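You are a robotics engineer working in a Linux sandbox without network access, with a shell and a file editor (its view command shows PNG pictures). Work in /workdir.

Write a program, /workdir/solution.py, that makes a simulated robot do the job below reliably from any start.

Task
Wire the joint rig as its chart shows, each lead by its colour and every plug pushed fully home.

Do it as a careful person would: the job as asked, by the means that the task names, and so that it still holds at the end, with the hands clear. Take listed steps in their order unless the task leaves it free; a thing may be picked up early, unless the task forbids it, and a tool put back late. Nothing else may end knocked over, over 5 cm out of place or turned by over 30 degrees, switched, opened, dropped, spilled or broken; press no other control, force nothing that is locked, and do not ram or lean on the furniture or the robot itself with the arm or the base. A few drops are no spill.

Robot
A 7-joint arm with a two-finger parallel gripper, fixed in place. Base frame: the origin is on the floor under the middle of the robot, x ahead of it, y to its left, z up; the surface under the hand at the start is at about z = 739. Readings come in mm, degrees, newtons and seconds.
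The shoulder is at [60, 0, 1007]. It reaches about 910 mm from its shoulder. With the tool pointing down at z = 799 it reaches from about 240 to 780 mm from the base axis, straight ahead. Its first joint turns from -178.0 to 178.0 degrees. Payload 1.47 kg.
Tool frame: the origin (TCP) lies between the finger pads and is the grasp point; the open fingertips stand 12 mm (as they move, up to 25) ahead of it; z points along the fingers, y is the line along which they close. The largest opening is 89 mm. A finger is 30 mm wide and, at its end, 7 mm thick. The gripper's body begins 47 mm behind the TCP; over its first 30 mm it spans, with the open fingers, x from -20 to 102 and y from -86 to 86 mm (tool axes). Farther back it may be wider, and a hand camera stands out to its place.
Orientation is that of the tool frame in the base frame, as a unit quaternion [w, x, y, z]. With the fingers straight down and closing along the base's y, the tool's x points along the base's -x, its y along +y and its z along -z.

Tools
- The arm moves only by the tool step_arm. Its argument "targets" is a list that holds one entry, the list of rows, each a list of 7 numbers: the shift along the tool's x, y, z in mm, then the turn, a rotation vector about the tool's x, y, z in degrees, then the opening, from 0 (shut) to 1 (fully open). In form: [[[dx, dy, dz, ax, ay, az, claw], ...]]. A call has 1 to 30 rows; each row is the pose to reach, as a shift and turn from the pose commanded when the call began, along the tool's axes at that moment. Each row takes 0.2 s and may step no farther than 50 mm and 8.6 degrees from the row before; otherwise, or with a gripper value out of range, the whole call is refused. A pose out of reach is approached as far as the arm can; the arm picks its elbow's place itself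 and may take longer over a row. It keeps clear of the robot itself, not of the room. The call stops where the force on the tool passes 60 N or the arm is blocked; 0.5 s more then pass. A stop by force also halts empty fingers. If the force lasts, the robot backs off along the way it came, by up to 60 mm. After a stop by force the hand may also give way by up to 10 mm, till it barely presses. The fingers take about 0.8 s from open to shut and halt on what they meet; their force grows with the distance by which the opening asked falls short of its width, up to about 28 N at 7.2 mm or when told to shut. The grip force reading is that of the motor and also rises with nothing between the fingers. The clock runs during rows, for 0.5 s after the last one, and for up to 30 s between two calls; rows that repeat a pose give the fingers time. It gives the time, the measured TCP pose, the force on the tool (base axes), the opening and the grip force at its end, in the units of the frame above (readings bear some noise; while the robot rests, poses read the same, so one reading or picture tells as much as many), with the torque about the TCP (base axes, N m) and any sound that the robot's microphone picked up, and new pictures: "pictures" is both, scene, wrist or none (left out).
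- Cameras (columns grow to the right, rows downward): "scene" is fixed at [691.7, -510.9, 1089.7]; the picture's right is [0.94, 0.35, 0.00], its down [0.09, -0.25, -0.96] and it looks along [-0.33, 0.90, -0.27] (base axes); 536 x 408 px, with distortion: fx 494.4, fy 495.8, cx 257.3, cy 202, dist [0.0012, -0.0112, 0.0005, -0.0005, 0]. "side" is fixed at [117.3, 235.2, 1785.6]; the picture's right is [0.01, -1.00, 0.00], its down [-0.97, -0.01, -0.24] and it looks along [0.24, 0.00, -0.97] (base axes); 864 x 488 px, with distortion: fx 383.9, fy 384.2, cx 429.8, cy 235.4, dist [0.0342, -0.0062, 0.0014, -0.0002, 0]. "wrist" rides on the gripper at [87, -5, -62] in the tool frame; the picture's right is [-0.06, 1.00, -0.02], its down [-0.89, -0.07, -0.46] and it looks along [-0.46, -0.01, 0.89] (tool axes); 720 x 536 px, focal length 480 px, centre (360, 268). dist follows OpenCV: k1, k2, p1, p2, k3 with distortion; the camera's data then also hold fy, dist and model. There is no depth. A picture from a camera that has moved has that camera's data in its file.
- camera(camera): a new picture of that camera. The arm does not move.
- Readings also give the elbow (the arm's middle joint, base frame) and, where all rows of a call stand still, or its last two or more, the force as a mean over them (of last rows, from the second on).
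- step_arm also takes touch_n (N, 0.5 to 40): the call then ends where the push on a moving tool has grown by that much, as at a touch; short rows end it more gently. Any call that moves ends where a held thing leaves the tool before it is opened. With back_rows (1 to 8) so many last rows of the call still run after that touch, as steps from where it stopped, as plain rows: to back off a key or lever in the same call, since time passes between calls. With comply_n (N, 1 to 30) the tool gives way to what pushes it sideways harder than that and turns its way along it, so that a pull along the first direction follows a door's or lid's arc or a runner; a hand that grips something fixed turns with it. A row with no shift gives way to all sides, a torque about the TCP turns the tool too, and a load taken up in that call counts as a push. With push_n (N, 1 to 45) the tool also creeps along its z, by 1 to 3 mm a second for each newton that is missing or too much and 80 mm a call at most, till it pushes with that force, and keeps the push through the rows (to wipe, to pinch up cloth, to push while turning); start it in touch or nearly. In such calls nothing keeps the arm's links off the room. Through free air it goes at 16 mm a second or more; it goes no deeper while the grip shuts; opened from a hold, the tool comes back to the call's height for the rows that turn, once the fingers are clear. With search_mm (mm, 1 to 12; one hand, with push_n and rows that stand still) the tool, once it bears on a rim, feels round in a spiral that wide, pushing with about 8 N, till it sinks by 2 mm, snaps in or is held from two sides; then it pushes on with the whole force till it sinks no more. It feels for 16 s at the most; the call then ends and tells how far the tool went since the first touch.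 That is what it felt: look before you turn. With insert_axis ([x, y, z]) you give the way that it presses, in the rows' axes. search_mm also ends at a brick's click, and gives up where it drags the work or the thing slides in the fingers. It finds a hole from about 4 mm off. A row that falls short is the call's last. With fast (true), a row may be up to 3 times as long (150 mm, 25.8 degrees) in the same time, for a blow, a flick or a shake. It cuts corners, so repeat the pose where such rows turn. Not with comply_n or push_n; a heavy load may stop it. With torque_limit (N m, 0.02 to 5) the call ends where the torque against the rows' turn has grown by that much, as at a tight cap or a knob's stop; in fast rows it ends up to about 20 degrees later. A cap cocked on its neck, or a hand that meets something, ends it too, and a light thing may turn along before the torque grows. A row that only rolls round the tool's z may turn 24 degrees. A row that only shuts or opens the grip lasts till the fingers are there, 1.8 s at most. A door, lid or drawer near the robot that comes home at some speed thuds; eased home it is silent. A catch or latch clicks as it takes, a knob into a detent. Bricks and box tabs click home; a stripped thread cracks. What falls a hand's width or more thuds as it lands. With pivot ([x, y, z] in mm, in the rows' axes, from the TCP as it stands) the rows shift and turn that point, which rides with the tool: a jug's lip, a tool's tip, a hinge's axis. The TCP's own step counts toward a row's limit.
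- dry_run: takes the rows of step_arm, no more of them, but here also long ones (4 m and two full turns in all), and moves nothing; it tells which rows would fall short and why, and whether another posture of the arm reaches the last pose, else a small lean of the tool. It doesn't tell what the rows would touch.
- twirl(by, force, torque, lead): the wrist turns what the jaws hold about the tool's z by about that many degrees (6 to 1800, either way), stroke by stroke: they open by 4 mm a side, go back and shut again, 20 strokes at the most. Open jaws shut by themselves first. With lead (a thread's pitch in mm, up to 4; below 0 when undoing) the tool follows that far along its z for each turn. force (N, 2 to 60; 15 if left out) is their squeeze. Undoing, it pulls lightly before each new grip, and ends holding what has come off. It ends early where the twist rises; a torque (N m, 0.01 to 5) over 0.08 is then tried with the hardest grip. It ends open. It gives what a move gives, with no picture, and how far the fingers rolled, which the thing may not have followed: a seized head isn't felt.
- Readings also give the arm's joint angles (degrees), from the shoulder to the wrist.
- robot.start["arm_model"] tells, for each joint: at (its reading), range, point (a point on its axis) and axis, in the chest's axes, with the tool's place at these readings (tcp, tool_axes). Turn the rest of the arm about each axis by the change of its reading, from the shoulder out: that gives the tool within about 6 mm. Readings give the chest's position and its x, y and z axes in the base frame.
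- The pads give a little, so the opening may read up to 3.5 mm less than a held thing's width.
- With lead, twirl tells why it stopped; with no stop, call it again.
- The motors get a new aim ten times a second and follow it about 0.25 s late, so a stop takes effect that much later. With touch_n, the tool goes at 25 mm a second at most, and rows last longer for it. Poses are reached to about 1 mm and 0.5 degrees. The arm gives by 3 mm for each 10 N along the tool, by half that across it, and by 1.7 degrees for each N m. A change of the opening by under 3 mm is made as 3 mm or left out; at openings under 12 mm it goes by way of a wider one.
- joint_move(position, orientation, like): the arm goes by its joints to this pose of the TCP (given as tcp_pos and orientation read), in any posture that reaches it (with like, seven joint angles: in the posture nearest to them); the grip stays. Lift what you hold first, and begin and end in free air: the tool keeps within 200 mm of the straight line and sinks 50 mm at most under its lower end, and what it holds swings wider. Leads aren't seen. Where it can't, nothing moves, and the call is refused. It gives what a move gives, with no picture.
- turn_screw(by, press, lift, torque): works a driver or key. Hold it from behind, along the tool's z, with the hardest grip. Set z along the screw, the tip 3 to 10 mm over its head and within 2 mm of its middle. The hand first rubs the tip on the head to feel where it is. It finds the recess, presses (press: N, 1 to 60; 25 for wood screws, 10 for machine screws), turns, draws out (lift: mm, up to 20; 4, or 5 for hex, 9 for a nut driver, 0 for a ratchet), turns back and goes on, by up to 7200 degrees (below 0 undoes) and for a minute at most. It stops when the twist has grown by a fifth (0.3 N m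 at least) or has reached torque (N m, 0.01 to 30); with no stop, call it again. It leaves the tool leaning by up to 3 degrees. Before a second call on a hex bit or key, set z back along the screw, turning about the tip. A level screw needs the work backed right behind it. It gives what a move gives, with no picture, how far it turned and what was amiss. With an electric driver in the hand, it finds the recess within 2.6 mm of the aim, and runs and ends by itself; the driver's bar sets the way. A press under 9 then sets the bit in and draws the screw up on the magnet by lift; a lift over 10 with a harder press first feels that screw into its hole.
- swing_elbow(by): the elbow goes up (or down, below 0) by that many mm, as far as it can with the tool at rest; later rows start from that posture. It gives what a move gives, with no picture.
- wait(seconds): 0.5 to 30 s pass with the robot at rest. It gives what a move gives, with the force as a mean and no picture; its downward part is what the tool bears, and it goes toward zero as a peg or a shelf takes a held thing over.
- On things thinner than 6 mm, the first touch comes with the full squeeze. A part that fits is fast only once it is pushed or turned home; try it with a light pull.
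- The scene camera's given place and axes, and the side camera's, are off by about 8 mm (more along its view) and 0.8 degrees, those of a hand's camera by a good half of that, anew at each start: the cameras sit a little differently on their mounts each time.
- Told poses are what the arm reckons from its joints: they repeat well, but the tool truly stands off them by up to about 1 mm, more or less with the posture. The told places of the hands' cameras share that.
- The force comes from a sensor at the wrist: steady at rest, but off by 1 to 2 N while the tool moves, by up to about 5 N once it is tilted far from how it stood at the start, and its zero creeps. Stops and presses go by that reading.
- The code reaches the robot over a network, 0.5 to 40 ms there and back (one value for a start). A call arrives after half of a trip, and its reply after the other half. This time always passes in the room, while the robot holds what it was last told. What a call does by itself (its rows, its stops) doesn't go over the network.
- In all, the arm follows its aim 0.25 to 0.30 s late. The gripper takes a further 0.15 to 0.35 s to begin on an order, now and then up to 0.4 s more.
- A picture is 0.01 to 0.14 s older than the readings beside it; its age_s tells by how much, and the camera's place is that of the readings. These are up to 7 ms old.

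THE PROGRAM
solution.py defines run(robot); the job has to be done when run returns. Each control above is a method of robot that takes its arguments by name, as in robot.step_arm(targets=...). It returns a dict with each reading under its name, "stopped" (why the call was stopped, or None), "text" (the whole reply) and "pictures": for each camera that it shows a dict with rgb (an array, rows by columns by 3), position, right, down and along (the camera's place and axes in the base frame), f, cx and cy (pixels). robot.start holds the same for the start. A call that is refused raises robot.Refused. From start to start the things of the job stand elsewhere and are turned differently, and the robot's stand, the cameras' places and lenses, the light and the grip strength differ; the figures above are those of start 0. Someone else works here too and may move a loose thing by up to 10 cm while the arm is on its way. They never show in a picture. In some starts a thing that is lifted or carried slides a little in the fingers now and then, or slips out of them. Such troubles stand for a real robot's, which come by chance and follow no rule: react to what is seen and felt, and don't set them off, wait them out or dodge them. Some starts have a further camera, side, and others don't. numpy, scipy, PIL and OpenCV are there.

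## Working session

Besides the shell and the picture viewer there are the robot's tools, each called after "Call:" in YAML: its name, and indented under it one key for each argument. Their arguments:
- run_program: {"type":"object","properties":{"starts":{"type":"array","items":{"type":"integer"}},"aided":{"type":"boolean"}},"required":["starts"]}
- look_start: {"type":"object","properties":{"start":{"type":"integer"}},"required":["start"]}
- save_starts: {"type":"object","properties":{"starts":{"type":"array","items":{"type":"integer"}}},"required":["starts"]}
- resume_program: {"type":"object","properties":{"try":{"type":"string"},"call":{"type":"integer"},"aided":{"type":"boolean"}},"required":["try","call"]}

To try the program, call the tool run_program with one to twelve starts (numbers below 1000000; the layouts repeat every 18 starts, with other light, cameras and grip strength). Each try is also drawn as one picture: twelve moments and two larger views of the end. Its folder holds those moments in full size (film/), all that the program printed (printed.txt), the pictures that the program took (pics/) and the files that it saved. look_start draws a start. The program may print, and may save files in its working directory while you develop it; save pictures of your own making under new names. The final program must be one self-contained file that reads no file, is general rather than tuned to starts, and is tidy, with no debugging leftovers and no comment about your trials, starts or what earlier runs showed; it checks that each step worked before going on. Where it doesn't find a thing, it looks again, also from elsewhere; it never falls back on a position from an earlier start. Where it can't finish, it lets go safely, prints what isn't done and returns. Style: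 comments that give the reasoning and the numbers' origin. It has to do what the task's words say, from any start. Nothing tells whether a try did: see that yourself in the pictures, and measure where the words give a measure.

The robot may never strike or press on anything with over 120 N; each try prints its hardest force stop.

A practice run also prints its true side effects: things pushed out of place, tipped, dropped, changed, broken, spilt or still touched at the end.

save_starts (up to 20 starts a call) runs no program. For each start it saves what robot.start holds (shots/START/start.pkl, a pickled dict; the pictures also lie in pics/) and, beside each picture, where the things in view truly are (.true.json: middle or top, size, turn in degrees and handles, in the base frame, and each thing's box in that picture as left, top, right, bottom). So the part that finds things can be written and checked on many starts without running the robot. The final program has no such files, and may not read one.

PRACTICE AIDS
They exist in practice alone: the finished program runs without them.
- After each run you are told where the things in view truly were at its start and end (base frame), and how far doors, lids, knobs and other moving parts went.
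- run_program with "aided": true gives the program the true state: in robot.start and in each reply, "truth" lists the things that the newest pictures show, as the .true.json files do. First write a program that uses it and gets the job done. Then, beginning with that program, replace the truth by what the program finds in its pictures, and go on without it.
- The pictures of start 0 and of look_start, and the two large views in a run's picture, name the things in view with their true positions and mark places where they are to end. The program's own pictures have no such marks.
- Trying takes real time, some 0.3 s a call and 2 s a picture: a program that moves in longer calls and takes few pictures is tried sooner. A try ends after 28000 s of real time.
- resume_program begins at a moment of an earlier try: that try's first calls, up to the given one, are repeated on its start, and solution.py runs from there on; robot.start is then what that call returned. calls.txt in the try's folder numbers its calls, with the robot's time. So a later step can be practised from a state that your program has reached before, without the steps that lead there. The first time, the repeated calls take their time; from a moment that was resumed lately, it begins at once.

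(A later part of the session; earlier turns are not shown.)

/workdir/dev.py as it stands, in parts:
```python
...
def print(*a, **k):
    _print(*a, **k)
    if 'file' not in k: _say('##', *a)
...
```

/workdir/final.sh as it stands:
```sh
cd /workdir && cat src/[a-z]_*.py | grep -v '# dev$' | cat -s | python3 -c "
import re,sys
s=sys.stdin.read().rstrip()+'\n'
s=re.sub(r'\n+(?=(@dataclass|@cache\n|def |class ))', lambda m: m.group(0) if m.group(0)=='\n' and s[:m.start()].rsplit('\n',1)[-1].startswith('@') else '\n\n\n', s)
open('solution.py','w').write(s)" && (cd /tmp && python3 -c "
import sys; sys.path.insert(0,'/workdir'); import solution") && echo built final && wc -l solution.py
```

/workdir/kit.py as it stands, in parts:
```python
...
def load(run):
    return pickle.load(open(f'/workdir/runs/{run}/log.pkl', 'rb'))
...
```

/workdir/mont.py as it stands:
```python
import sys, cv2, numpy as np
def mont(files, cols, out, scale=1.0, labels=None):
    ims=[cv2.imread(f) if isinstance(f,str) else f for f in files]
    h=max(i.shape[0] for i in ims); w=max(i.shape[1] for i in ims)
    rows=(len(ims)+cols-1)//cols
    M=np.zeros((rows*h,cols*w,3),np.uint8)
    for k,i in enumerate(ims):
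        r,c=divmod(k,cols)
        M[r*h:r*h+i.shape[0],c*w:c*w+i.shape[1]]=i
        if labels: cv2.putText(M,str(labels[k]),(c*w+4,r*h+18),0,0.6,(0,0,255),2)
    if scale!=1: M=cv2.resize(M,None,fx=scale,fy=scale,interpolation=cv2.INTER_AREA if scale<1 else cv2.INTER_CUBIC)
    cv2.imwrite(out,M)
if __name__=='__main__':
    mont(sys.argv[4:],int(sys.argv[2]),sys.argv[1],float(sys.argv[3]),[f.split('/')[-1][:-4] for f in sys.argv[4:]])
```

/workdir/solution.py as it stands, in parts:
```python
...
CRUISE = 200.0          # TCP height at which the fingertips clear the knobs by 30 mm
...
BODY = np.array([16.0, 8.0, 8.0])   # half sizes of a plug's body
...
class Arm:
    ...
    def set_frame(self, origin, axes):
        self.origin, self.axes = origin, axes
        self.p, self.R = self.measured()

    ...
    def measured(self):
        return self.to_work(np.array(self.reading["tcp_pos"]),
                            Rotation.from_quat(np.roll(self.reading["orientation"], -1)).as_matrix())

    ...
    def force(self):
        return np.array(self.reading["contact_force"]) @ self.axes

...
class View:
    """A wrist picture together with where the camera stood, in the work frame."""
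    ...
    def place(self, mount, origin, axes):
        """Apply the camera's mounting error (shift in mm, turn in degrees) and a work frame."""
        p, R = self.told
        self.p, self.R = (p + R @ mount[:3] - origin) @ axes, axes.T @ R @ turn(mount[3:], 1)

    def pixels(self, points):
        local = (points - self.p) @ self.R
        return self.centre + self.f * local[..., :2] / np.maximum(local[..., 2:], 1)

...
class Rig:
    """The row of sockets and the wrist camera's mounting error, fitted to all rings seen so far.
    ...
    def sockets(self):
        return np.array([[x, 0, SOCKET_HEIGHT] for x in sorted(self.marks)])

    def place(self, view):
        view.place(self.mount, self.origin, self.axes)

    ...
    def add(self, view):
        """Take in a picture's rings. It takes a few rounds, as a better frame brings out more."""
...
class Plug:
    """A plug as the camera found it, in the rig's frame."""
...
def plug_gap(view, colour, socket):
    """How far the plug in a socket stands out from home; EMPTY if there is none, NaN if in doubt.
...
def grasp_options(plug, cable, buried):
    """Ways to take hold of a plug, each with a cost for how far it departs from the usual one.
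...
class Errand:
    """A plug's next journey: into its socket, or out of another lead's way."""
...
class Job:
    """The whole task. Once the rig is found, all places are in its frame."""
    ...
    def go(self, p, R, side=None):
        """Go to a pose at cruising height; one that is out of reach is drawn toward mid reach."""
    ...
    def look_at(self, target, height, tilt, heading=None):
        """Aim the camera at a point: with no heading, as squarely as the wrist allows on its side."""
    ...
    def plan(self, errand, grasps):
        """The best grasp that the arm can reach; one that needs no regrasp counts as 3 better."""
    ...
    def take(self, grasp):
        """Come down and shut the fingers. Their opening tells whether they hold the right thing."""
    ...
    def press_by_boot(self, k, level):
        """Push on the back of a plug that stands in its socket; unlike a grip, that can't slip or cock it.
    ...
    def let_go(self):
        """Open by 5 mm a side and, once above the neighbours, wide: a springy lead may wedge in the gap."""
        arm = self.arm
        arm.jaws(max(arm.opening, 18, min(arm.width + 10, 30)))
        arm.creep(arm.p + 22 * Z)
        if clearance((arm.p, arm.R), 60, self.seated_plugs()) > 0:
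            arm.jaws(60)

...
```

View /workdir/runs/033_start241075/film.png

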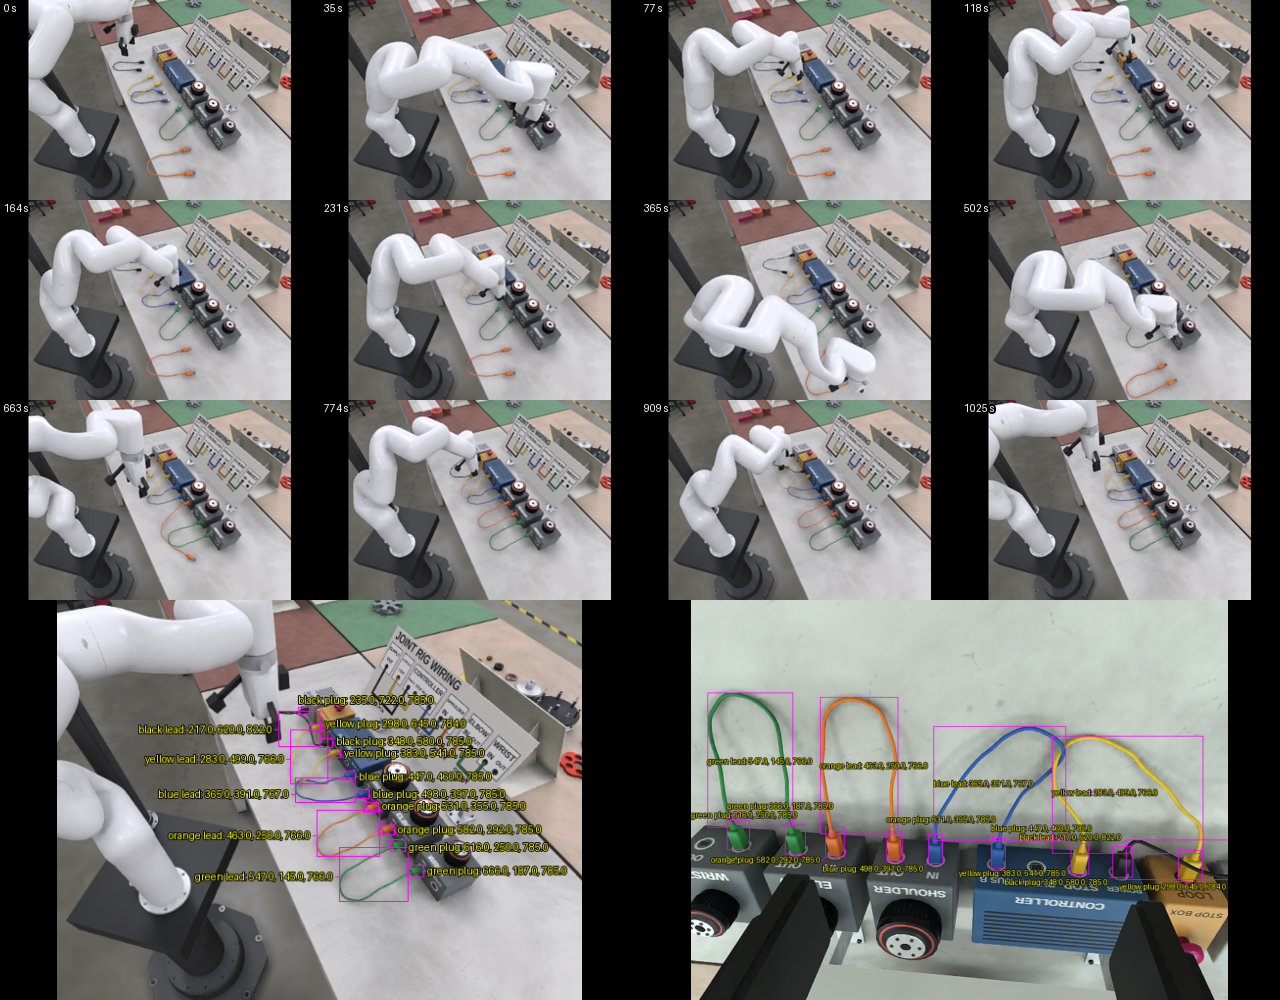

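View /workdir/runs/033_start244266/film.png

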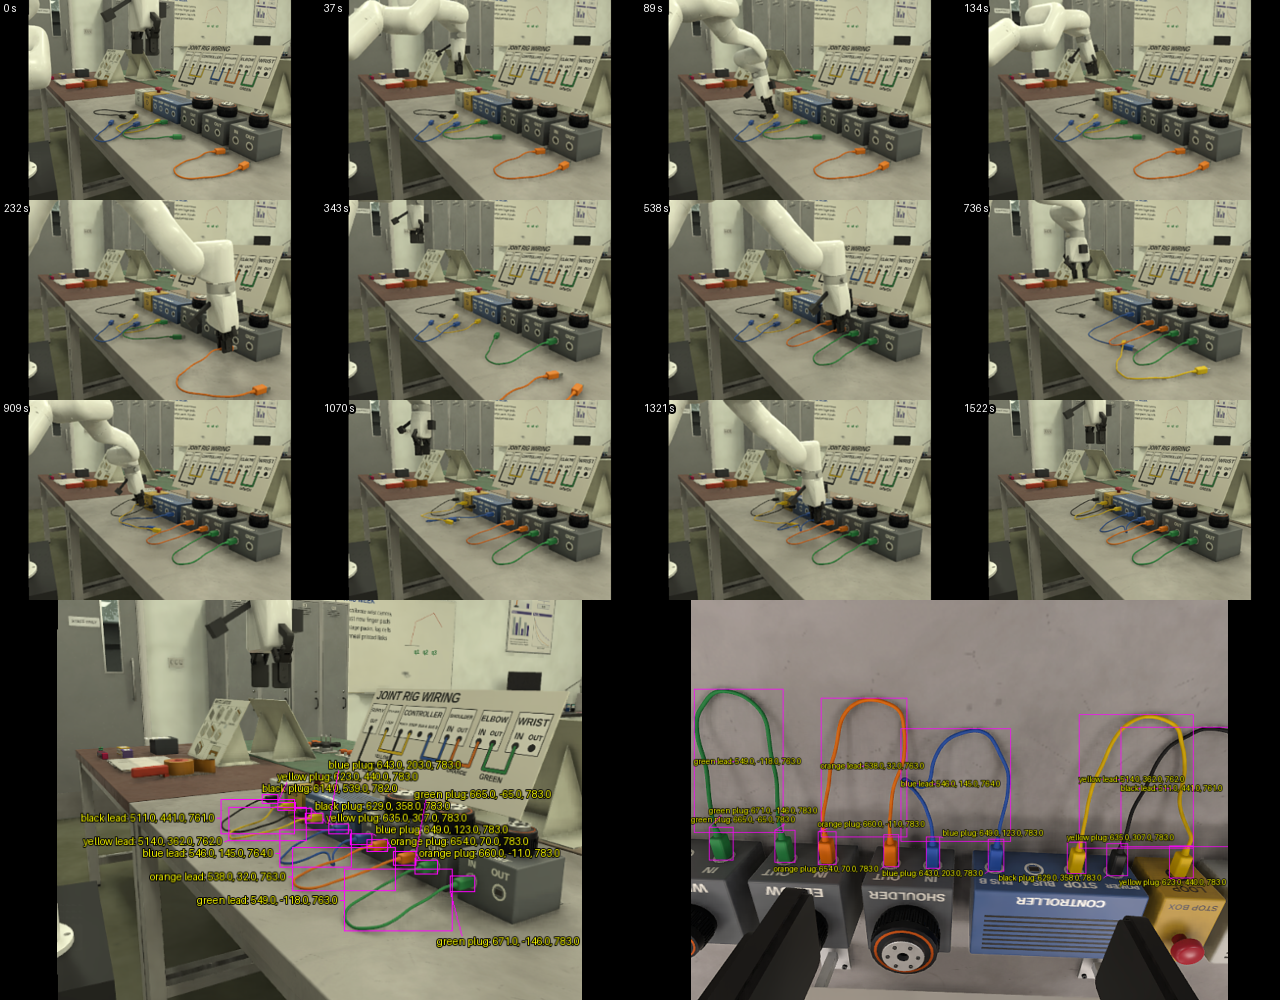

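```bash
cd /workdir && cat pics.py && ls runs/033_start244266/pics | grep png | tail -16 | tr '\n' ' '; echo; ls runs/033_start241075/pics | grep png | tail -14 | tr '\n' ' '; echo; ls runs/033_start243202/pics | grep png | tail -14 | tr '\n' ' '; echo; ls runs/033_start241075/film; cat t12.py
```

```text
"""pics.py cols scale RUN:call[,call...] ... : last wrist picture at or before each call"""
import sys
from kit import *
from mont import mont
ims=[]
for a in sys.argv[3:]:
    run,calls=a.split(':'); n=0; P=[]
    for name,kw,r in load(run)[1:]:
        if name=='note':
            if kw=='resumed': n=r[1]
            continue
        n+=1
        if r.get('pictures',{}).get('wrist'): P.append((n,r))
    for c in map(int,calls.split(',')):
        n,r=[x for x in P if x[0]<=c][-1]
        im=cv2.cvtColor(pic(r)['rgb'],cv2.COLOR_RGB2BGR); cv2.putText(im,run[9:]+':'+str(n),(10,30),0,1,(0,0,255),2); ims.append(im)
if os.path.exists('v/a.png'): os.remove('v/a.png')
mont(ims,int(sys.argv[1]),'v/a.png',float(sys.argv[2]))
732_wrist.png 734_wrist.png 737_wrist.png 740_wrist.png 765_wrist.png 767_wrist.png 769_wrist.png 771_wrist.png 773_wrist.png 775_wrist.png 777_wrist.png 779_wrist.png 781_wrist.png 783_wrist.png 785_wrist.png 787_wrist.png 
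576_wrist.png 578_wrist.png 580_wrist.png 582_wrist.png 584_wrist.png 586_wrist.png 588_wrist.png 590_wrist.png 593_wrist.png 595_wrist.png 597_wrist.png 599_wrist.png 601_wrist.png 603_wrist.png 
621_wrist.png 624_wrist.png 651_wrist.png 653_wrist.png 655_wrist.png 657_wrist.png 659_wrist.png 661_wrist.png 663_wrist.png 665_wrist.png 667_wrist.png 669_wrist.png 671_wrist.png 673_wrist.png 
00_0s.png
01_35s.png
02_77s.png
03_118s.png
04_164s.png
05_231s.png
06_365s.png
07_502s.png
08_663s.png
09_774s.png
10_909s.png
11_1025s.png
"""all gap readings, crops of the odd ones"""
from kit import *
from mont import mont
import sys
from multiprocessing import Pool
G=build(); globals().update({k:G[k] for k in('X','Y','Z','BODY','PIN')})
def work(run):
    log=load(run); mount,origin,axes,marks=notes(log,'rig')[0]; so=np.array([[x,0,40] for x in sorted(marks)]); n=0; out=[]; ims=[]; allg=[]
    for name,kw,r in log[1:]:
        if name!='note':
            n+=1
            if r.get('pictures',{}).get('wrist'): last=r
        elif kw=='gap':
            k=r[0]; v=G['View'](pic(last)); v.place(mount,origin,axes); g=G['plug_gap'](v,WIRING[k],so[k]); allg.append(g)
            if not abs(g)<1.3:
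                out.append('%d:%d=%.1f'%(n,k,g))
                gaps=np.arange(-45,30,0.33); edge=so[k]-(32-0.9)*Y-7.1*Z
                a=v.sample(v.rgb,edge-gaps[:,None,None]*Y+np.arange(-24,24,0.33)[:,None]*X)[...,::-1].copy()
                a[136,::3]=(0,0,255); cv2.putText(a,'%s %d'%(run[9:],n),(2,200),0,.5,(0,0,255),1); cv2.putText(a,'%d: %.1f'%(k,g),(2,220),0,.5,(0,0,255),1); ims.append(a)
    return run,out,ims,allg
R=Pool(2).map(work,[a.replace('runs/','') for a in sys.argv[1:]])
for run,out,_,_ in R:
    if out: print(run,*out)
A=np.array([g for r in R for g in r[3]]); print(len(A),"readings",np.percentile(A[np.abs(A)<3],(1,10,50,90,99)))
if os.path.exists('v/a.png'): os.remove('v/a.png')
mont([i for r in R for i in r[2]],10,'v/a.png',1.1)
```

```bash
cd /workdir && grep -n "def plug_gap" -A 32 solution.py && python3 - <<'EOF'
# runs of short step_arm calls = the presses
for s in (244266, 243202):
    L=[l.split() for l in open(f'/workdir/runs/033_start{s}/calls.txt') if l[0].isdigit()]
    t=[(int(l[0]),float(l[1]),l[3]) for l in L]
    run=[]; out=[]
    for a,b in zip(t,t[1:]):
        if b[2]=='step_arm' and 0.85<b[1]-a[1]<1.15: run.append(b)
        else:
            if len(run)>=4: out.append((run[0][0],run[-1][0],round(run[0][1])))
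            run=[]
    print(s,out)
EOF
```

```text
659:def plug_gap(view, colour, socket):
660-    """How far the plug in a socket stands out from home; EMPTY if there is none, NaN if in doubt.
661-
662-    From the front and above, the body's lower back edge shows against the bench.
663-    That is where the colour ends on one side of the boot or the other, 5 to 7 mm from the axis.
664-    """
665-    gaps, across = np.arange(-6, PIN, 0.25), np.arange(-24, 24, 0.5)
666-    edge = socket - (2 * BODY[0] - 0.9) * Y - (BODY[2] - 0.9) * Z      # 0.9 mm for its rounding
667-    patch = view.sample(view.rgb, edge - gaps[:, None, None] * Y + across[:, None] * X)
668-    balanced = patch / np.percentile(patch, 60, axis=(0, 1))
669-    # Ahead of that edge lies the glossy top, which may be pale and have a bright line along its rim.
670-    strength = ndimage.grey_closing(colour_strengths(balanced, balanced.mean(-1))[colour], (12, 1))
671-    weaker = np.min([strength[:, np.abs(across - side) <= 1].mean(1) for side in (-6, 6)], axis=0)
672-    gap = min(gaps[weaker < np.where(gaps < -2, 0.4, 1)], default=np.nan)
673-    return EMPTY if gap <= -2 else gap
674-
675-
676-def fit_plug(plug, sights, slack):
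677-    """Fit a plug's outline to the pictures; `slack` is how far x, y, z, heading and pitch may be off.
678-
679-    The score of the result is the share of its outline that lies on an edge.
680-    """
681-    def moved(x):
682-        return replace(plug, centre=plug.centre + x[:3], heading=plug.heading + x[3], pitch=plug.pitch + x[4])
683-
684-    def miss(x, pairs):
685-        # Blur makes a dark thing's edges look up to 0.5 mm tighter; x[5] takes that up.
686-        return np.concatenate([0.5 * x / slack] + [
687-            weights * (((sight.view.pixels(moved(x).carry(points)) - pixels) * normals).sum(1) + x[5])
688-            for sight, (points, pixels, normals, weights) in zip(sights, pairs)])
689-
690-    x, slack = np.zeros(6), np.r_[slack, 0.5]
691-    for reach in (4, 3, 2, 2):
244266 [(142, 149, 306), (182, 193, 381), (225, 235, 463), (266, 277, 539), (333, 343, 689), (631, 636, 1346), (695, 698, 1484)]
243202 [(53, 66, 91), (99, 111, 164), (141, 151, 242), (182, 193, 316), (217, 221, 371), (285, 296, 519), (380, 391, 706), (423, 436, 772), (468, 479, 858), (510, 521, 934), (575, 585, 1061)]
```

```bash
cd /workdir && python3 - <<'EOF'
import cv2, os
from mont import mont
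ims=[]
for f in ['runs/033_start241075/film/11_1025s.png']+[f'runs/033_start241075/pics/{n}_wrist.png' for n in (578,580,582,599,601)]:
    im=cv2.imread(f); im=cv2.resize(im,(720,536)); cv2.putText(im,f[-14:],(10,30),0,1,(0,0,255),2); ims.append(im)
mont(ims,3,'v/arch33.png',0.7)
ims=[]
for n in range(765,789,2):
    im=cv2.imread(f'runs/033_start244266/pics/{n}_wrist.png')[130:330,260:460].copy(); im=cv2.resize(im,None,fx=1.7,fy=1.7,interpolation=cv2.INTER_CUBIC); cv2.putText(im,str(n),(10,30),0,1,(0,0,255),2); ims.append(im)
mont(ims,4,'v/gaps33.png',1.0)
EOF
sed -n '395,705p' runs/033_start244266/calls.txt | awk '{d=$2-p; p=$2; printf "%s:%.1f%s ", $1, d, ($4=="joint_move"?"J":"")}'
```

```text
395:799.7 396:1.3J 397:0.8 398:8.7J 399:1.6 400:0.7 401:1.6 402:3.6 403:1.1 404:1.0 405:3.0 406:20.2 407:1.3 408:3.4 409:1.1 410:1.8 411:1.3 412:11.0 413:1.0J 414:1.4J 415:1.4 416:1.6J 417:0.7 418:2.2J 419:1.5 420:2.2J 421:1.5 422:6.0J 423:2.2J 424:2.4J 425:1.3 426:1.5J 427:1.6 428:0.7 429:2.2 430:3.5 431:1.4 432:0.9 433:1.8 434:1.7 435:1.6 436:1.8 437:1.9 438:1.2 439:1.2 440:0.9 441:2.1 442:17.2 443:0.9 444:1.0 445:0.9 446:1.2 447:1.2 448:1.7 449:1.4 450:5.7 451:1.7J 452:1.4 453:1.2J 454:0.8 455:2.0J 456:1.5 457:2.0J 458:0.7 459:1.4J 460:0.7 461:1.5J 462:0.8 463:4.2J 464:1.5 465:0.8 466:1.6 467:3.5 468:1.4 469:1.0 470:2.9 471:3.8 472:4.2 473:0.9 474:3.0 475:0.9 476:1.2 477:1.8 478:1.3 479:10.6 480:2.4J 481:1.5 482:1.7J 483:0.8 484:2.1J 485:1.5 486:1.8J 487:0.8 488:2.1J 489:1.6 490:1.3J 491:0.8 492:3.5J 493:1.6J 494:1.5 495:0.8 496:1.0 497:3.6 498:1.3 499:1.0 500:3.0 501:5.3 502:1.8 503:5.1 504:1.0 505:1.1 506:1.8 507:1.3 508:10.7 509:1.6J 510:1.3 511:2.6J 512:0.7 513:1.6J 514:1.5 515:2.2J 516:1.5 517:6.9J 518:1.3 519:1.2J 520:1.6 521:0.8 522:6.0 523:5.1J 524:1.5 525:0.8 526:0.8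 527:1.8 528:1.1 529:4.2 530:1.9J 531:1.4 532:0.9J 533:0.7 534:1.5J 535:0.8 536:1.5J 537:0.8 538:2.1J 539:1.5 540:1.8J 541:0.8 542:3.5J 543:1.5 544:0.8 545:1.6 546:3.6 547:0.9 548:1.2 549:1.7 550:1.4 551:10.6 552:1.4J 553:1.4 554:0.9J 555:0.8 556:2.2J 557:1.6 558:1.5J 559:0.7 560:2.2J 561:1.5 562:2.0J 563:0.7 564:3.1J 565:1.9 566:1.3J 567:1.6 568:0.7 569:2.5 570:3.1 571:0.9 572:1.2 573:1.8 574:1.3 575:10.3 576:2.2J 577:2.2 578:0.9J 579:0.7 580:2.3J 581:1.5 582:2.2J 583:1.6 584:1.3J 585:0.8 586:2.6J 587:1.5 588:3.7J 589:1.5 590:0.8 591:1.0 592:3.6 593:1.5 594:1.0 595:4.8 596:9.2 597:1.7 598:4.6 599:1.1 600:1.8 601:1.3 602:11.0 603:1.6J 604:1.4 605:1.3J 606:0.8 607:2.2J 608:1.5 609:2.6J 610:1.5 611:5.9J 612:3.4J 613:1.4 614:2.0J 615:1.5 616:0.8 617:2.1 618:4.4 619:1.3 620:1.0 621:2.0 622:4.3 623:2.2 624:2.0 625:1.9 626:1.2 627:1.2 628:0.9 629:1.9 630:17.2 631:0.9 632:1.0 633:1.0 634:0.9 635:1.0 636:0.9 637:1.2 638:1.6 639:1.7 640:1.4 641:5.5 642:1.6J 643:1.4 644:2.3J 645:1.6 646:1.5J 647:0.7 648:1.6J 649:0.7 650:2.4J 651:1.5 652:7.7J 653:1.6 654:0.8 655:1.0 656:3.6 657:1.1 658:1.0 659:2.0 660:4.1 661:1.4 662:3.3 663:1.2 664:1.7 665:1.9 666:10.9 667:1.6J 668:1.2 669:1.8J 670:0.7 671:2.2J 672:1.5 673:2.2J 674:1.5 675:4.0J 676:1.6J 677:2.4 678:1.4J 679:1.5 680:0.8 681:2.4 682:3.6 683:1.3 684:1.0 685:1.9 686:2.4 687:2.0 688:1.6 689:2.0 690:1.1 691:1.2 692:0.9 693:1.9 694:15.0 695:0.9 696:1.0 697:1.0 698:1.1 699:1.2 700:1.7 701:1.4 702:5.5 703:1.3J 704:1.3 705:1.2J 
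```

View /workdir/v/arch33.png

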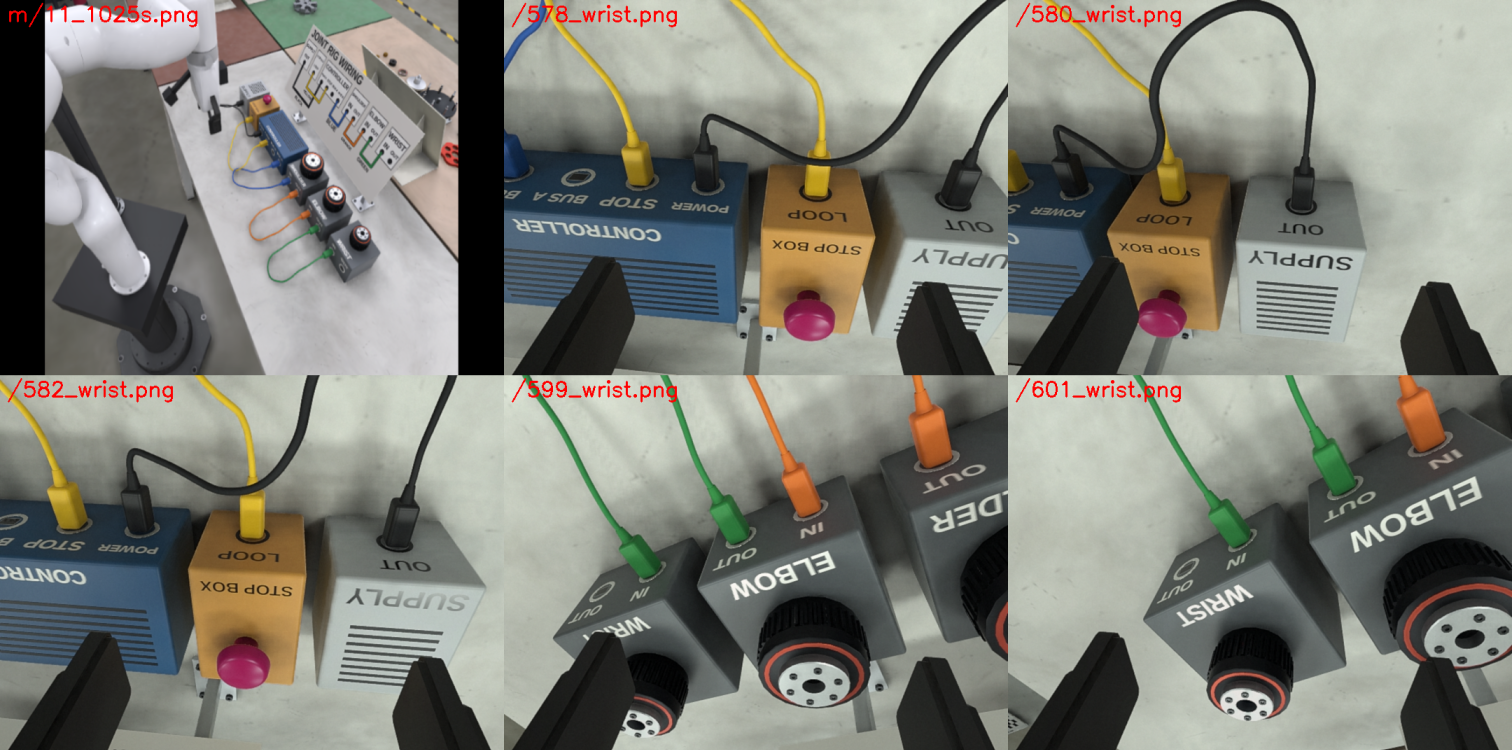

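View /workdir/v/gaps33.png

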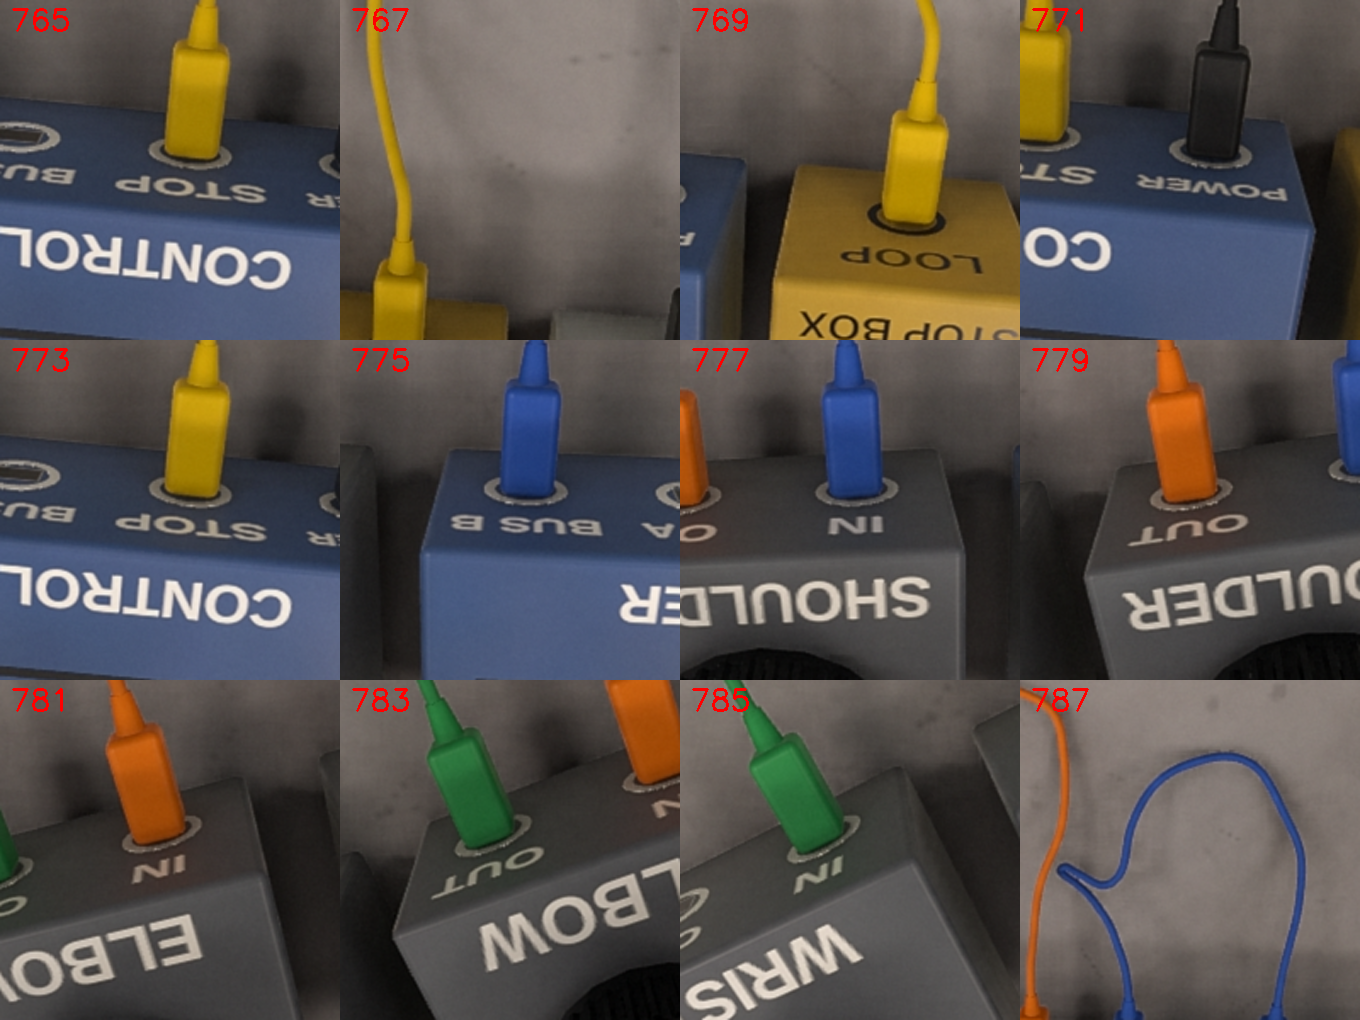

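```bash
cd /workdir && sed -n 333,450p solution.py && sed -n 830,860p solution.py && ls runs/033_start244266/pics | head -50 | tr '\n' ' ' && cat runs/033_start244266/pics/769_wrist.json
```

```text
def measure_ring(view, centre, normal, sign):
    """Centre a ring by its two edges on 48 spokes: (pixel, distance by its size), or None."""
    angles, radii = np.linspace(0, 2 * np.pi, 48, endpoint=False), np.arange(7.2, 15.5, 0.1)
    terms = np.c_[np.ones(48), np.cos(angles), np.sin(angles)]
    plane = np.array([np.cross(normal, Z), Z])
    for _ in range(4):
        spokes = sign * view.sample(view.grey, centre + (terms[:, 1:] @ plane)[:, None] * radii[:, None])
        slope = ndimage.gaussian_filter1d(spokes, 4, axis=1, order=1, mode="nearest")
        inner, outer = radii[slope.argmax(1)], radii[slope.argmin(1)]
        middle, weight = (inner + outer) / 2, np.ones(48)
        for _ in range(5):
            fit = np.linalg.lstsq(terms * weight[:, None], middle * weight, rcond=None)[0]
            miss = np.abs(middle - terms @ fit)
            weight = 1 / (1 + (miss / 0.4) ** 2)
        centre = view.p + (centre + fit[1:] @ plane - view.p) * RING / np.clip(fit[0], 9, 13)
    if np.mean((miss < 0.45) & (np.abs(outer - inner - 3.2) < 1.6)) > 0.8 and abs(fit[0] - RING) < 0.2:
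        return view.pixels(centre), np.linalg.norm(centre - view.p)
    return None


class Rig:
    """The row of sockets and the wrist camera's mounting error, fitted to all rings seen so far.

    Its frame has x along the row, y into the modules' faces and z up from the bench.
    """

    def __init__(self):
        self.mount, self.origin, self.axes = np.zeros(6), np.zeros(3), np.eye(3)
        self.marks = []         # each socket's x
        self.sightings = {}     # view -> index into marks -> (pixel, distance)

    @property
    def sockets(self):
        return np.array([[x, 0, SOCKET_HEIGHT] for x in sorted(self.marks)])

    def place(self, view):
        view.place(self.mount, self.origin, self.axes)

    def first_row(self, view):
        """Take up the frame of the longest level row of at least three rings in the picture."""
        outlines, best = ring_outlines(view), 2
        for (a, far_a, _), (b, far_b, _) in itertools.combinations(outlines, 2):
            drop = (a[2] * far_a + b[2] * far_b) / 2
            if abs(view.p[2] + drop - ROUGH_BENCH - SOCKET_HEIGHT) > 50:
                continue
            point = view.p + a * drop / a[2]
            normal = np.cross(Z, unit(a / a[2] - b / b[2]))
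            normal *= np.sign(normal @ a)
            level = [(view.p + ray * drop / ray[2], sign) for ray, _, sign in outlines]
            rings = [measure_ring(view, at, normal, sign) for at, sign in level if abs((at - point) @ normal) < 4]
            row = [view.p + view.rays(pixel) * distance for pixel, distance in filter(None, rings)]
            if len(row) > best:
                best, self.origin = len(row), np.mean(row, 0) - SOCKET_HEIGHT * Z
                self.axes = np.column_stack([np.cross(normal, Z), normal, Z])
        return best > 2

    def add(self, view):
        """Take in a picture's rings. It takes a few rounds, as a better frame brings out more."""
        if not self.marks and not self.first_row(view):
            return
        for _ in range(3):
            self.place(view)
            found = {}
            for ray, distance, sign in ring_outlines(view):
                at = view.p - ray * view.p[1] / ray[1]
                if abs(at[2] - SOCKET_HEIGHT) > 25 or abs(np.linalg.norm(at - view.p) / distance - 1) > 0.2:
                    continue
                ring = measure_ring(view, at, Y, sign)
                if ring:
                    # Sockets are over 50 mm apart, so a ring within 25 mm of a mark is that socket.
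                    if all(abs(x - at[0]) > 25 for x in self.marks):
                        self.marks.append(at[0])
                    found[np.argmin(np.abs(np.array(self.marks) - at[0]))] = ring
            if len(found) <= len(self.sightings.get(view, ())):
                break
            self.sightings[view] = found
            self.adjust()

    def adjust(self):
        """Bundle adjustment. The mount is held to the stated error of about 5 mm and 0.5 degrees."""
        def unpack(x):
            return x[:6], self.origin + self.axes @ [0, x[6], x[7]], self.axes @ turn(Z, x[8]), list(x[9:])

        def miss(x):
            *frame, marks = unpack(x)
            misses = [x[:3] / 5, x[3:6] / 0.5]
            for view, rings in self.sightings.items():
                view.place(*frame)
                for index, (pixel, distance) in rings.items():
                    at = np.array([marks[index], 0, SOCKET_HEIGHT])
                    misses.append(np.r_[(view.pixels(at) - pixel) / 0.5,
                                        (np.linalg.norm(at - view.p) / distance - 1) / 0.02])
            return np.concatenate(misses)

        fit = least_squares(miss, np.r_[self.mount, 0, 0, 0, self.marks], loss="soft_l1", f_scale=2, ftol=1e-5)
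        self.mount, self.origin, self.axes, self.marks = unpack(fit.x)


def colour_strengths(balanced, shade):
    """How strongly each pixel shows each lead's colour; from 1 on it counts as that colour.

    `balanced` is RGB over that of the grey ground, `shade` brightness over that of the ground
    nearby. The leads' saturation is over 0.4 and the ground's under 0.1; even where its gloss
    mirrors a lamp, black is under 0.62 of the ground.
    """
    hue = cv2.cvtColor(balanced.astype(np.float32), cv2.COLOR_RGB2HSV)[..., 0]
    vivid = np.ptp(balanced, axis=-1) / (balanced.max(-1) + 0.1) / 0.27
    nearest = np.argmin([np.abs(wrap(hue - own)) for own in HUES.values()], axis=0)
    strengths = {colour: vivid * (nearest == k) for k, colour in enumerate(HUES)}
    strengths["black"] = np.log(np.clip(shade, 0.1, 1)) / np.log(0.62) * (vivid < 0.8)
    return {colour: strength.astype(np.float32) for colour, strength in strengths.items()}


def read_chart(left, right, middle):
    """The chart's wiring as socket index -> colour, or None if it does not read consistently.

    The two views share one standpoint, so they join up on any plane. The plane used is roughly
        self.overview = []          # the sights of the last survey
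        self.failed = []            # the grasps that did not work out
        self.pull = SNAG            # the drag at which a carry is given up
        self.wary = False           # a cable may hang on the hand

    @property
    def unfinished(self):
        return [k for k in self.wiring if self.seated.get(k, EMPTY) > HOME]

    # Moving and looking

    def rise(self):
        """Go straight up. If a cable hangs on the fingers, give way to its pull till it drops off."""
        arm, rest = self.arm, self.arm.force
        height = 300 if self.wary else CRUISE       # higher than the loop of a wired lead reaches
        for opening in (45, 45, 18, 18, FULL_OPENING, FULL_OPENING, 18, 45):
            if arm.p[2] > height - 5 or arm.creep(np.r_[arm.p[:2], height]) or not arm.reading["stopped"]:
                self.wary = False
                return
            self.wary, height = True, 300
            eased = arm.p + 30 * unit(arm.force - rest - 0.1 * Z)
            arm.creep(np.clip(eased, [-np.inf, -np.inf, SOCKET_HEIGHT + BODY[2] + TIP + 5], [np.inf, -100, np.inf]))
            arm.jaws(opening)
        raise Trouble("a cable is caught on the hand")

    def go(self, p, R, side=None):
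        """Go to a pose at cruising height; one that is out of reach is drawn toward mid reach."""
        arm = self.arm
        self.rise()
        out = (p - arm.shoulder) * [1, 1, 0]
        inward = unit(out) * np.sign(520 - np.linalg.norm(out))
000_scene.json 000_scene.png 000_side.json 000_side.png 000_wrist.json 000_wrist.png 003_wrist.json 003_wrist.png 006_wrist.json 006_wrist.png 008_wrist.json 008_wrist.png 011_wrist.json 011_wrist.png 015_wrist.json 015_wrist.png 017_wrist.json 017_wrist.png 020_wrist.json 020_wrist.png 022_wrist.json 022_wrist.png 025_wrist.json 025_wrist.png 027_wrist.json 027_wrist.png 030_wrist.json 030_wrist.png 032_wrist.json 032_wrist.png 035_wrist.json 035_wrist.png 038_wrist.json 038_wrist.png 040_wrist.json 040_wrist.png 043_wrist.json 043_wrist.png 045_wrist.json 045_wrist.png 048_wrist.json 048_wrist.png 053_wrist.json 053_wrist.png 057_wrist.json 057_wrist.png 089_wrist.json 089_wrist.png 091_wrist.json 091_wrist.png {"position": [527.2, 413.8, 1005.8], "right": [-0.1665, 0.9858, -0.0188], "down": [0.8789, 0.157, 0.4505], "along": [0.4471, 0.0584, -0.8926], "f": 466.5, "cx": 360.0, "cy": 268.0, "age_s": 0.031}
```

```bash
cd /workdir && cat > chk33b.py <<'EOF'
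import json, glob, sys, cv2, numpy as np, pickle
import solution as S
from mont import mont
W={0:'black',1:'yellow',2:'black',3:'yellow',5:'blue',6:'blue',7:'orange',8:'orange',9:'green',10:'green'}
def view(f):
    d=json.load(open(f[:-3]+'json')); d['rgb']=cv2.imread(f)[...,::-1].copy(); return S.View(d)
ims=[]
for run in ('033_start244266','033_start243202'):
    fs=sorted(glob.glob(f'runs/{run}/pics/*_wrist.png')); rig=S.Rig()
    for f in fs[1:13]: rig.add(view(f))
    print(run,len(rig.marks),'mount',np.round(rig.mount,2))
    pickle.dump((rig.mount,rig.origin,rig.axes,rig.marks),open(f'v/rig_{run}.pkl','wb'))
    for f in fs[-12:-1]:
        v=view(f); rig.place(v)
        k=min(W,key=lambda k:np.linalg.norm(v.pixels(rig.sockets[k])-v.centre))
        seen=[j for j in W if abs(j-k)<=1 and (np.abs(v.pixels(rig.sockets[j])-v.centre)<[300,220]).all()]
        print(' ',f[-13:],*['%d:%.2f'%(j,S.plug_gap(v,W[j],rig.sockets[j])) for j in seen])
        for j in seen:
            if (run[-6:],j) in (('244266',0),('244266',1),('243202',5)) and (j==k or j==0):
                x,y=v.pixels(rig.sockets[j]-14*S.Y).astype(int)
                im=cv2.resize(np.ascontiguousarray(v.rgb[y-60:y+60,x-50:x+50,::-1]),None,fx=3.5,fy=3.5,interpolation=cv2.INTER_CUBIC)
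                cv2.putText(im,'%s %s #%d'%(run[-6:],f[-13:-10],j),(5,22),0,.7,(0,0,255),2); ims.append(im)
mont(ims,3,'v/close33.png',1.0)
EOF
python3 chk33b.py
```

```text
033_start244266 12 mount [-4.81  4.04 -1.17  0.12  0.35 -0.34]
  765_wrist.png 2:0.00 3:1.00
  767_wrist.png 0:-0.25 1:1.25 2:-0.50
  769_wrist.png 0:0.50 1:1.25 2:-0.25
  771_wrist.png 1:1.25 2:-0.50 3:0.75
  773_wrist.png 2:0.00 3:1.00
  775_wrist.png 5:-0.25 6:-0.50
  777_wrist.png 5:-0.25 6:-0.25 7:0.25
  779_wrist.png 6:-0.25 7:0.00 8:-0.25
  781_wrist.png 7:0.00 8:0.00 9:-0.75
  783_wrist.png 8:0.25 9:-0.75 10:-0.50
  785_wrist.png 9:-0.50 10:-0.50
033_start243202 12 mount [ 0.95 -0.77 -1.63  0.06  0.41 -0.06]
  651_wrist.png 1:-0.25 2:-0.25 3:-0.25
  653_wrist.png 0:-0.50 1:-0.25
  655_wrist.png 0:-0.25 1:-0.25 2:-0.50
  657_wrist.png 1:-0.25 2:-0.25 3:0.00
  659_wrist.png 2:0.00 3:0.00
  661_wrist.png 5:-1.50 6:-0.25
  663_wrist.png 5:0.00 6:0.25 7:0.25
  665_wrist.png 6:-0.25 7:0.00 8:0.25
  667_wrist.png 7:0.25 8:0.50 9:-0.50
  669_wrist.png 8:0.25 9:-0.75 10:-1.00
  671_wrist.png 9:0.00 10:0.00
```

View /workdir/v/close33.png

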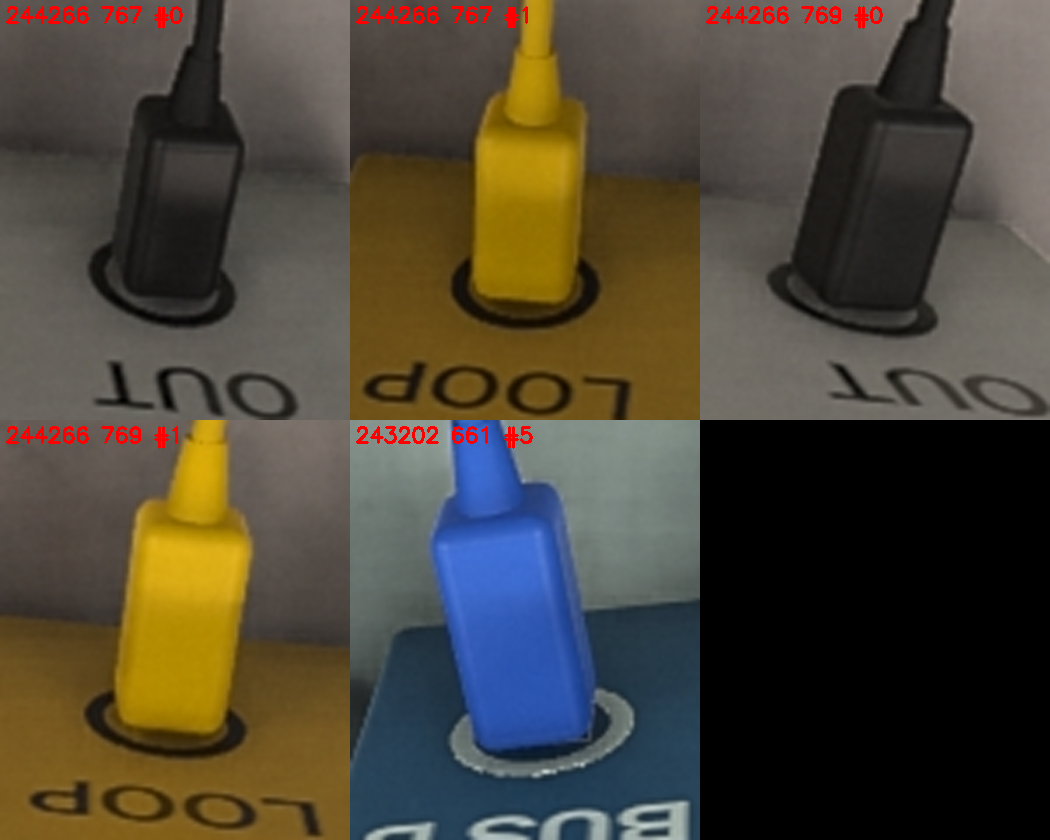

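```bash
cd /workdir && python3 - <<'EOF'
import pickle
m,o,a,marks=pickle.load(open('v/rig_033_start244266.pkl','rb'))
src=open('old/final_v6.py').read()+f'''

def run(robot):
    robot.start['pictures'] = robot.camera(camera='wrist')['pictures']
    job = Job(robot); arm, rig = job.arm, job.rig
    rig.mount, rig.origin, rig.axes, rig.marks = np.array({m.tolist()}), np.array({o.tolist()}), np.array({a.tolist()}), {[float(x) for x in marks]}
    arm.set_frame(rig.origin, rig.axes)
    job.wiring = {{0:'black',1:'yellow',2:'black',3:'yellow',5:'blue',6:'blue',7:'orange',8:'orange',9:'green',10:'green'}}
    job.seated = {{k: 0 for k in job.wiring}}
    for k in (1, 3):
        socket = rig.sockets[k]
        before = plug_gap(job.look_at(socket + 25 * Y, CRUISE, 0), job.wiring[k], socket)
        plug = Plug(job.wiring[k], socket - BODY[0] * Y, 90)
        grasp = job.plan(Errand(plug, k, socket[0], False, 0), [g for g in grasp_options(plug, [], 0) if g.heading == 90])
        p, R = grasp.pose
        job.go(np.r_[p[:2], CRUISE], R, grasp.side)
        job.take(grasp)
        arm.snapped = False
        send, log = arm.send, []
        def spy(rows, **o):
            send(rows, **o); log.append('%.1f/%.0f' % (arm.measured()[0][1], arm.force[1]))
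        arm.send = spy
        job.press_by_boot(k, R)
        arm.send = send
        job.let_go()
        print(k, 'y/F', *log)
        print(k, 'new snap', arm.snapped, 'gap before', before, 'after', plug_gap(job.look_at(socket + 25 * Y, CRUISE, 0), job.wiring[k], socket))
'''
open('solution.py','w').write(src)
EOF
```

```text
(no output)
```

Call:
resume_program:
  try: "runs/033_start244266"
  call: 726

```text
start 244266: the program ran to its end; ended at 1630 s after 73 calls; force stops 0; side effects: none; picture: runs/034_start244266/film.png
truly, at the start (base frame, mm): black lead middle [444.0, 474.0, 746.0]; black plug middle [550.0, 406.0, 751.0], turned -129.0 degrees; black plug middle [482.0, 355.0, 751.0], turned -158.0 degrees; yellow lead middle [472.0, 218.0, 748.0]; yellow plug middle [540.0, 346.0, 751.0], turned -42.0 degrees; yellow plug middle [596.0, 233.0, 751.0], turned -54.0 degrees; blue lead middle [375.0, 179.0, 748.0]; blue plug middle [412.0, 300.0, 751.0], turned -32.0 degrees; blue plug middle [502.0, 234.0, 751.0], turned -56.0 degrees; orange lead middle [519.0, -186.0, 746.0]; orange plug middle [640.0, -132.0, 751.0], turned -102.0 degrees; orange plug middle [636.0, -236.0, 751.0], turned -75.0 degrees; green lead middle [483.0, 134.0, 749.0]; green plug middle [615.0, 205.0, 751.0], turned -83.0 degrees; green plug middle [581.0, 30.0, 751.0], turned -116.0 degrees
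truly, at the end (base frame, mm): black lead middle [511.0, 441.0, 761.0]; black plug middle [614.0, 539.0, 782.0], turned -83.0 degrees; black plug middle [629.0, 358.0, 783.0], turned -86.0 degrees; yellow lead middle [514.0, 362.0, 762.0]; yellow plug middle [625.0, 440.0, 783.0], turned -85.0 degrees; yellow plug middle [635.0, 307.0, 783.0], turned -86.0 degrees; blue lead middle [546.0, 145.0, 764.0]; blue plug middle [643.0, 203.0, 783.0], turned -86.0 degrees; blue plug middle [649.0, 123.0, 783.0], turned -85.0 degrees; orange lead middle [538.0, 32.0, 763.0]; orange plug middle [654.0, 70.0, 783.0], turned -86.0 degrees; orange plug middle [660.0, -11.0, 783.0], turned -86.0 degrees; green lead middle [549.0, -118.0, 763.0]; green plug middle [665.0, -65.0, 783.0], turned -85.0 degrees; green plug middle [671.0, -146.0, 783.0], turned -85.0 degrees
1 y/F -27.2/0 -64.6/0 -64.5/1 -51.3/-2 -51.5/-6 -51.2/-10 -51.2/-12 -50.3/-13 -50.3/-17 -50.0/-20 -49.9/-23 -50.0/-26 -49.8/-30 -49.8/-30 -49.8/-34 -49.8/-36 -49.8/-40 -49.7/-44 -49.8/-46 -50.6/-0
1 new snap False gap before 1.5 after 0.25
3 y/F -27.0/0 -64.5/0 -64.5/0 -51.2/-2 -50.7/-7 -50.7/-10 -50.4/-12 -50.2/-16 -50.1/-21 -49.9/-23 -49.8/-25 -49.6/-29 -49.7/-34 -49.6/-35 -49.5/-37 -49.7/-40 -49.7/-42 -49.6/-43 -49.6/-44 -49.5/-43 -49.6/-44 -49.9/-4 -50.1/-10 -50.1/-12 -50.0/-16 -49.7/-17 -50.4/-3
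3 new snap False gap before 1.0 after 0.25
```

```bash
cd /workdir && sh final.sh && md5sum solution.py old/final_v6.py runs/033_start244266/solution.py runs/030_start120017/solution.py
```

```text
built final
1451 solution.py
0bd096bb4105d8375d93dc0f2477cc4d  solution.py
0bd096bb4105d8375d93dc0f2477cc4d  old/final_v6.py
0bd096bb4105d8375d93dc0f2477cc4d  runs/033_start244266/solution.py
0bd096bb4105d8375d93dc0f2477cc4d  runs/030_start120017/solution.py
```

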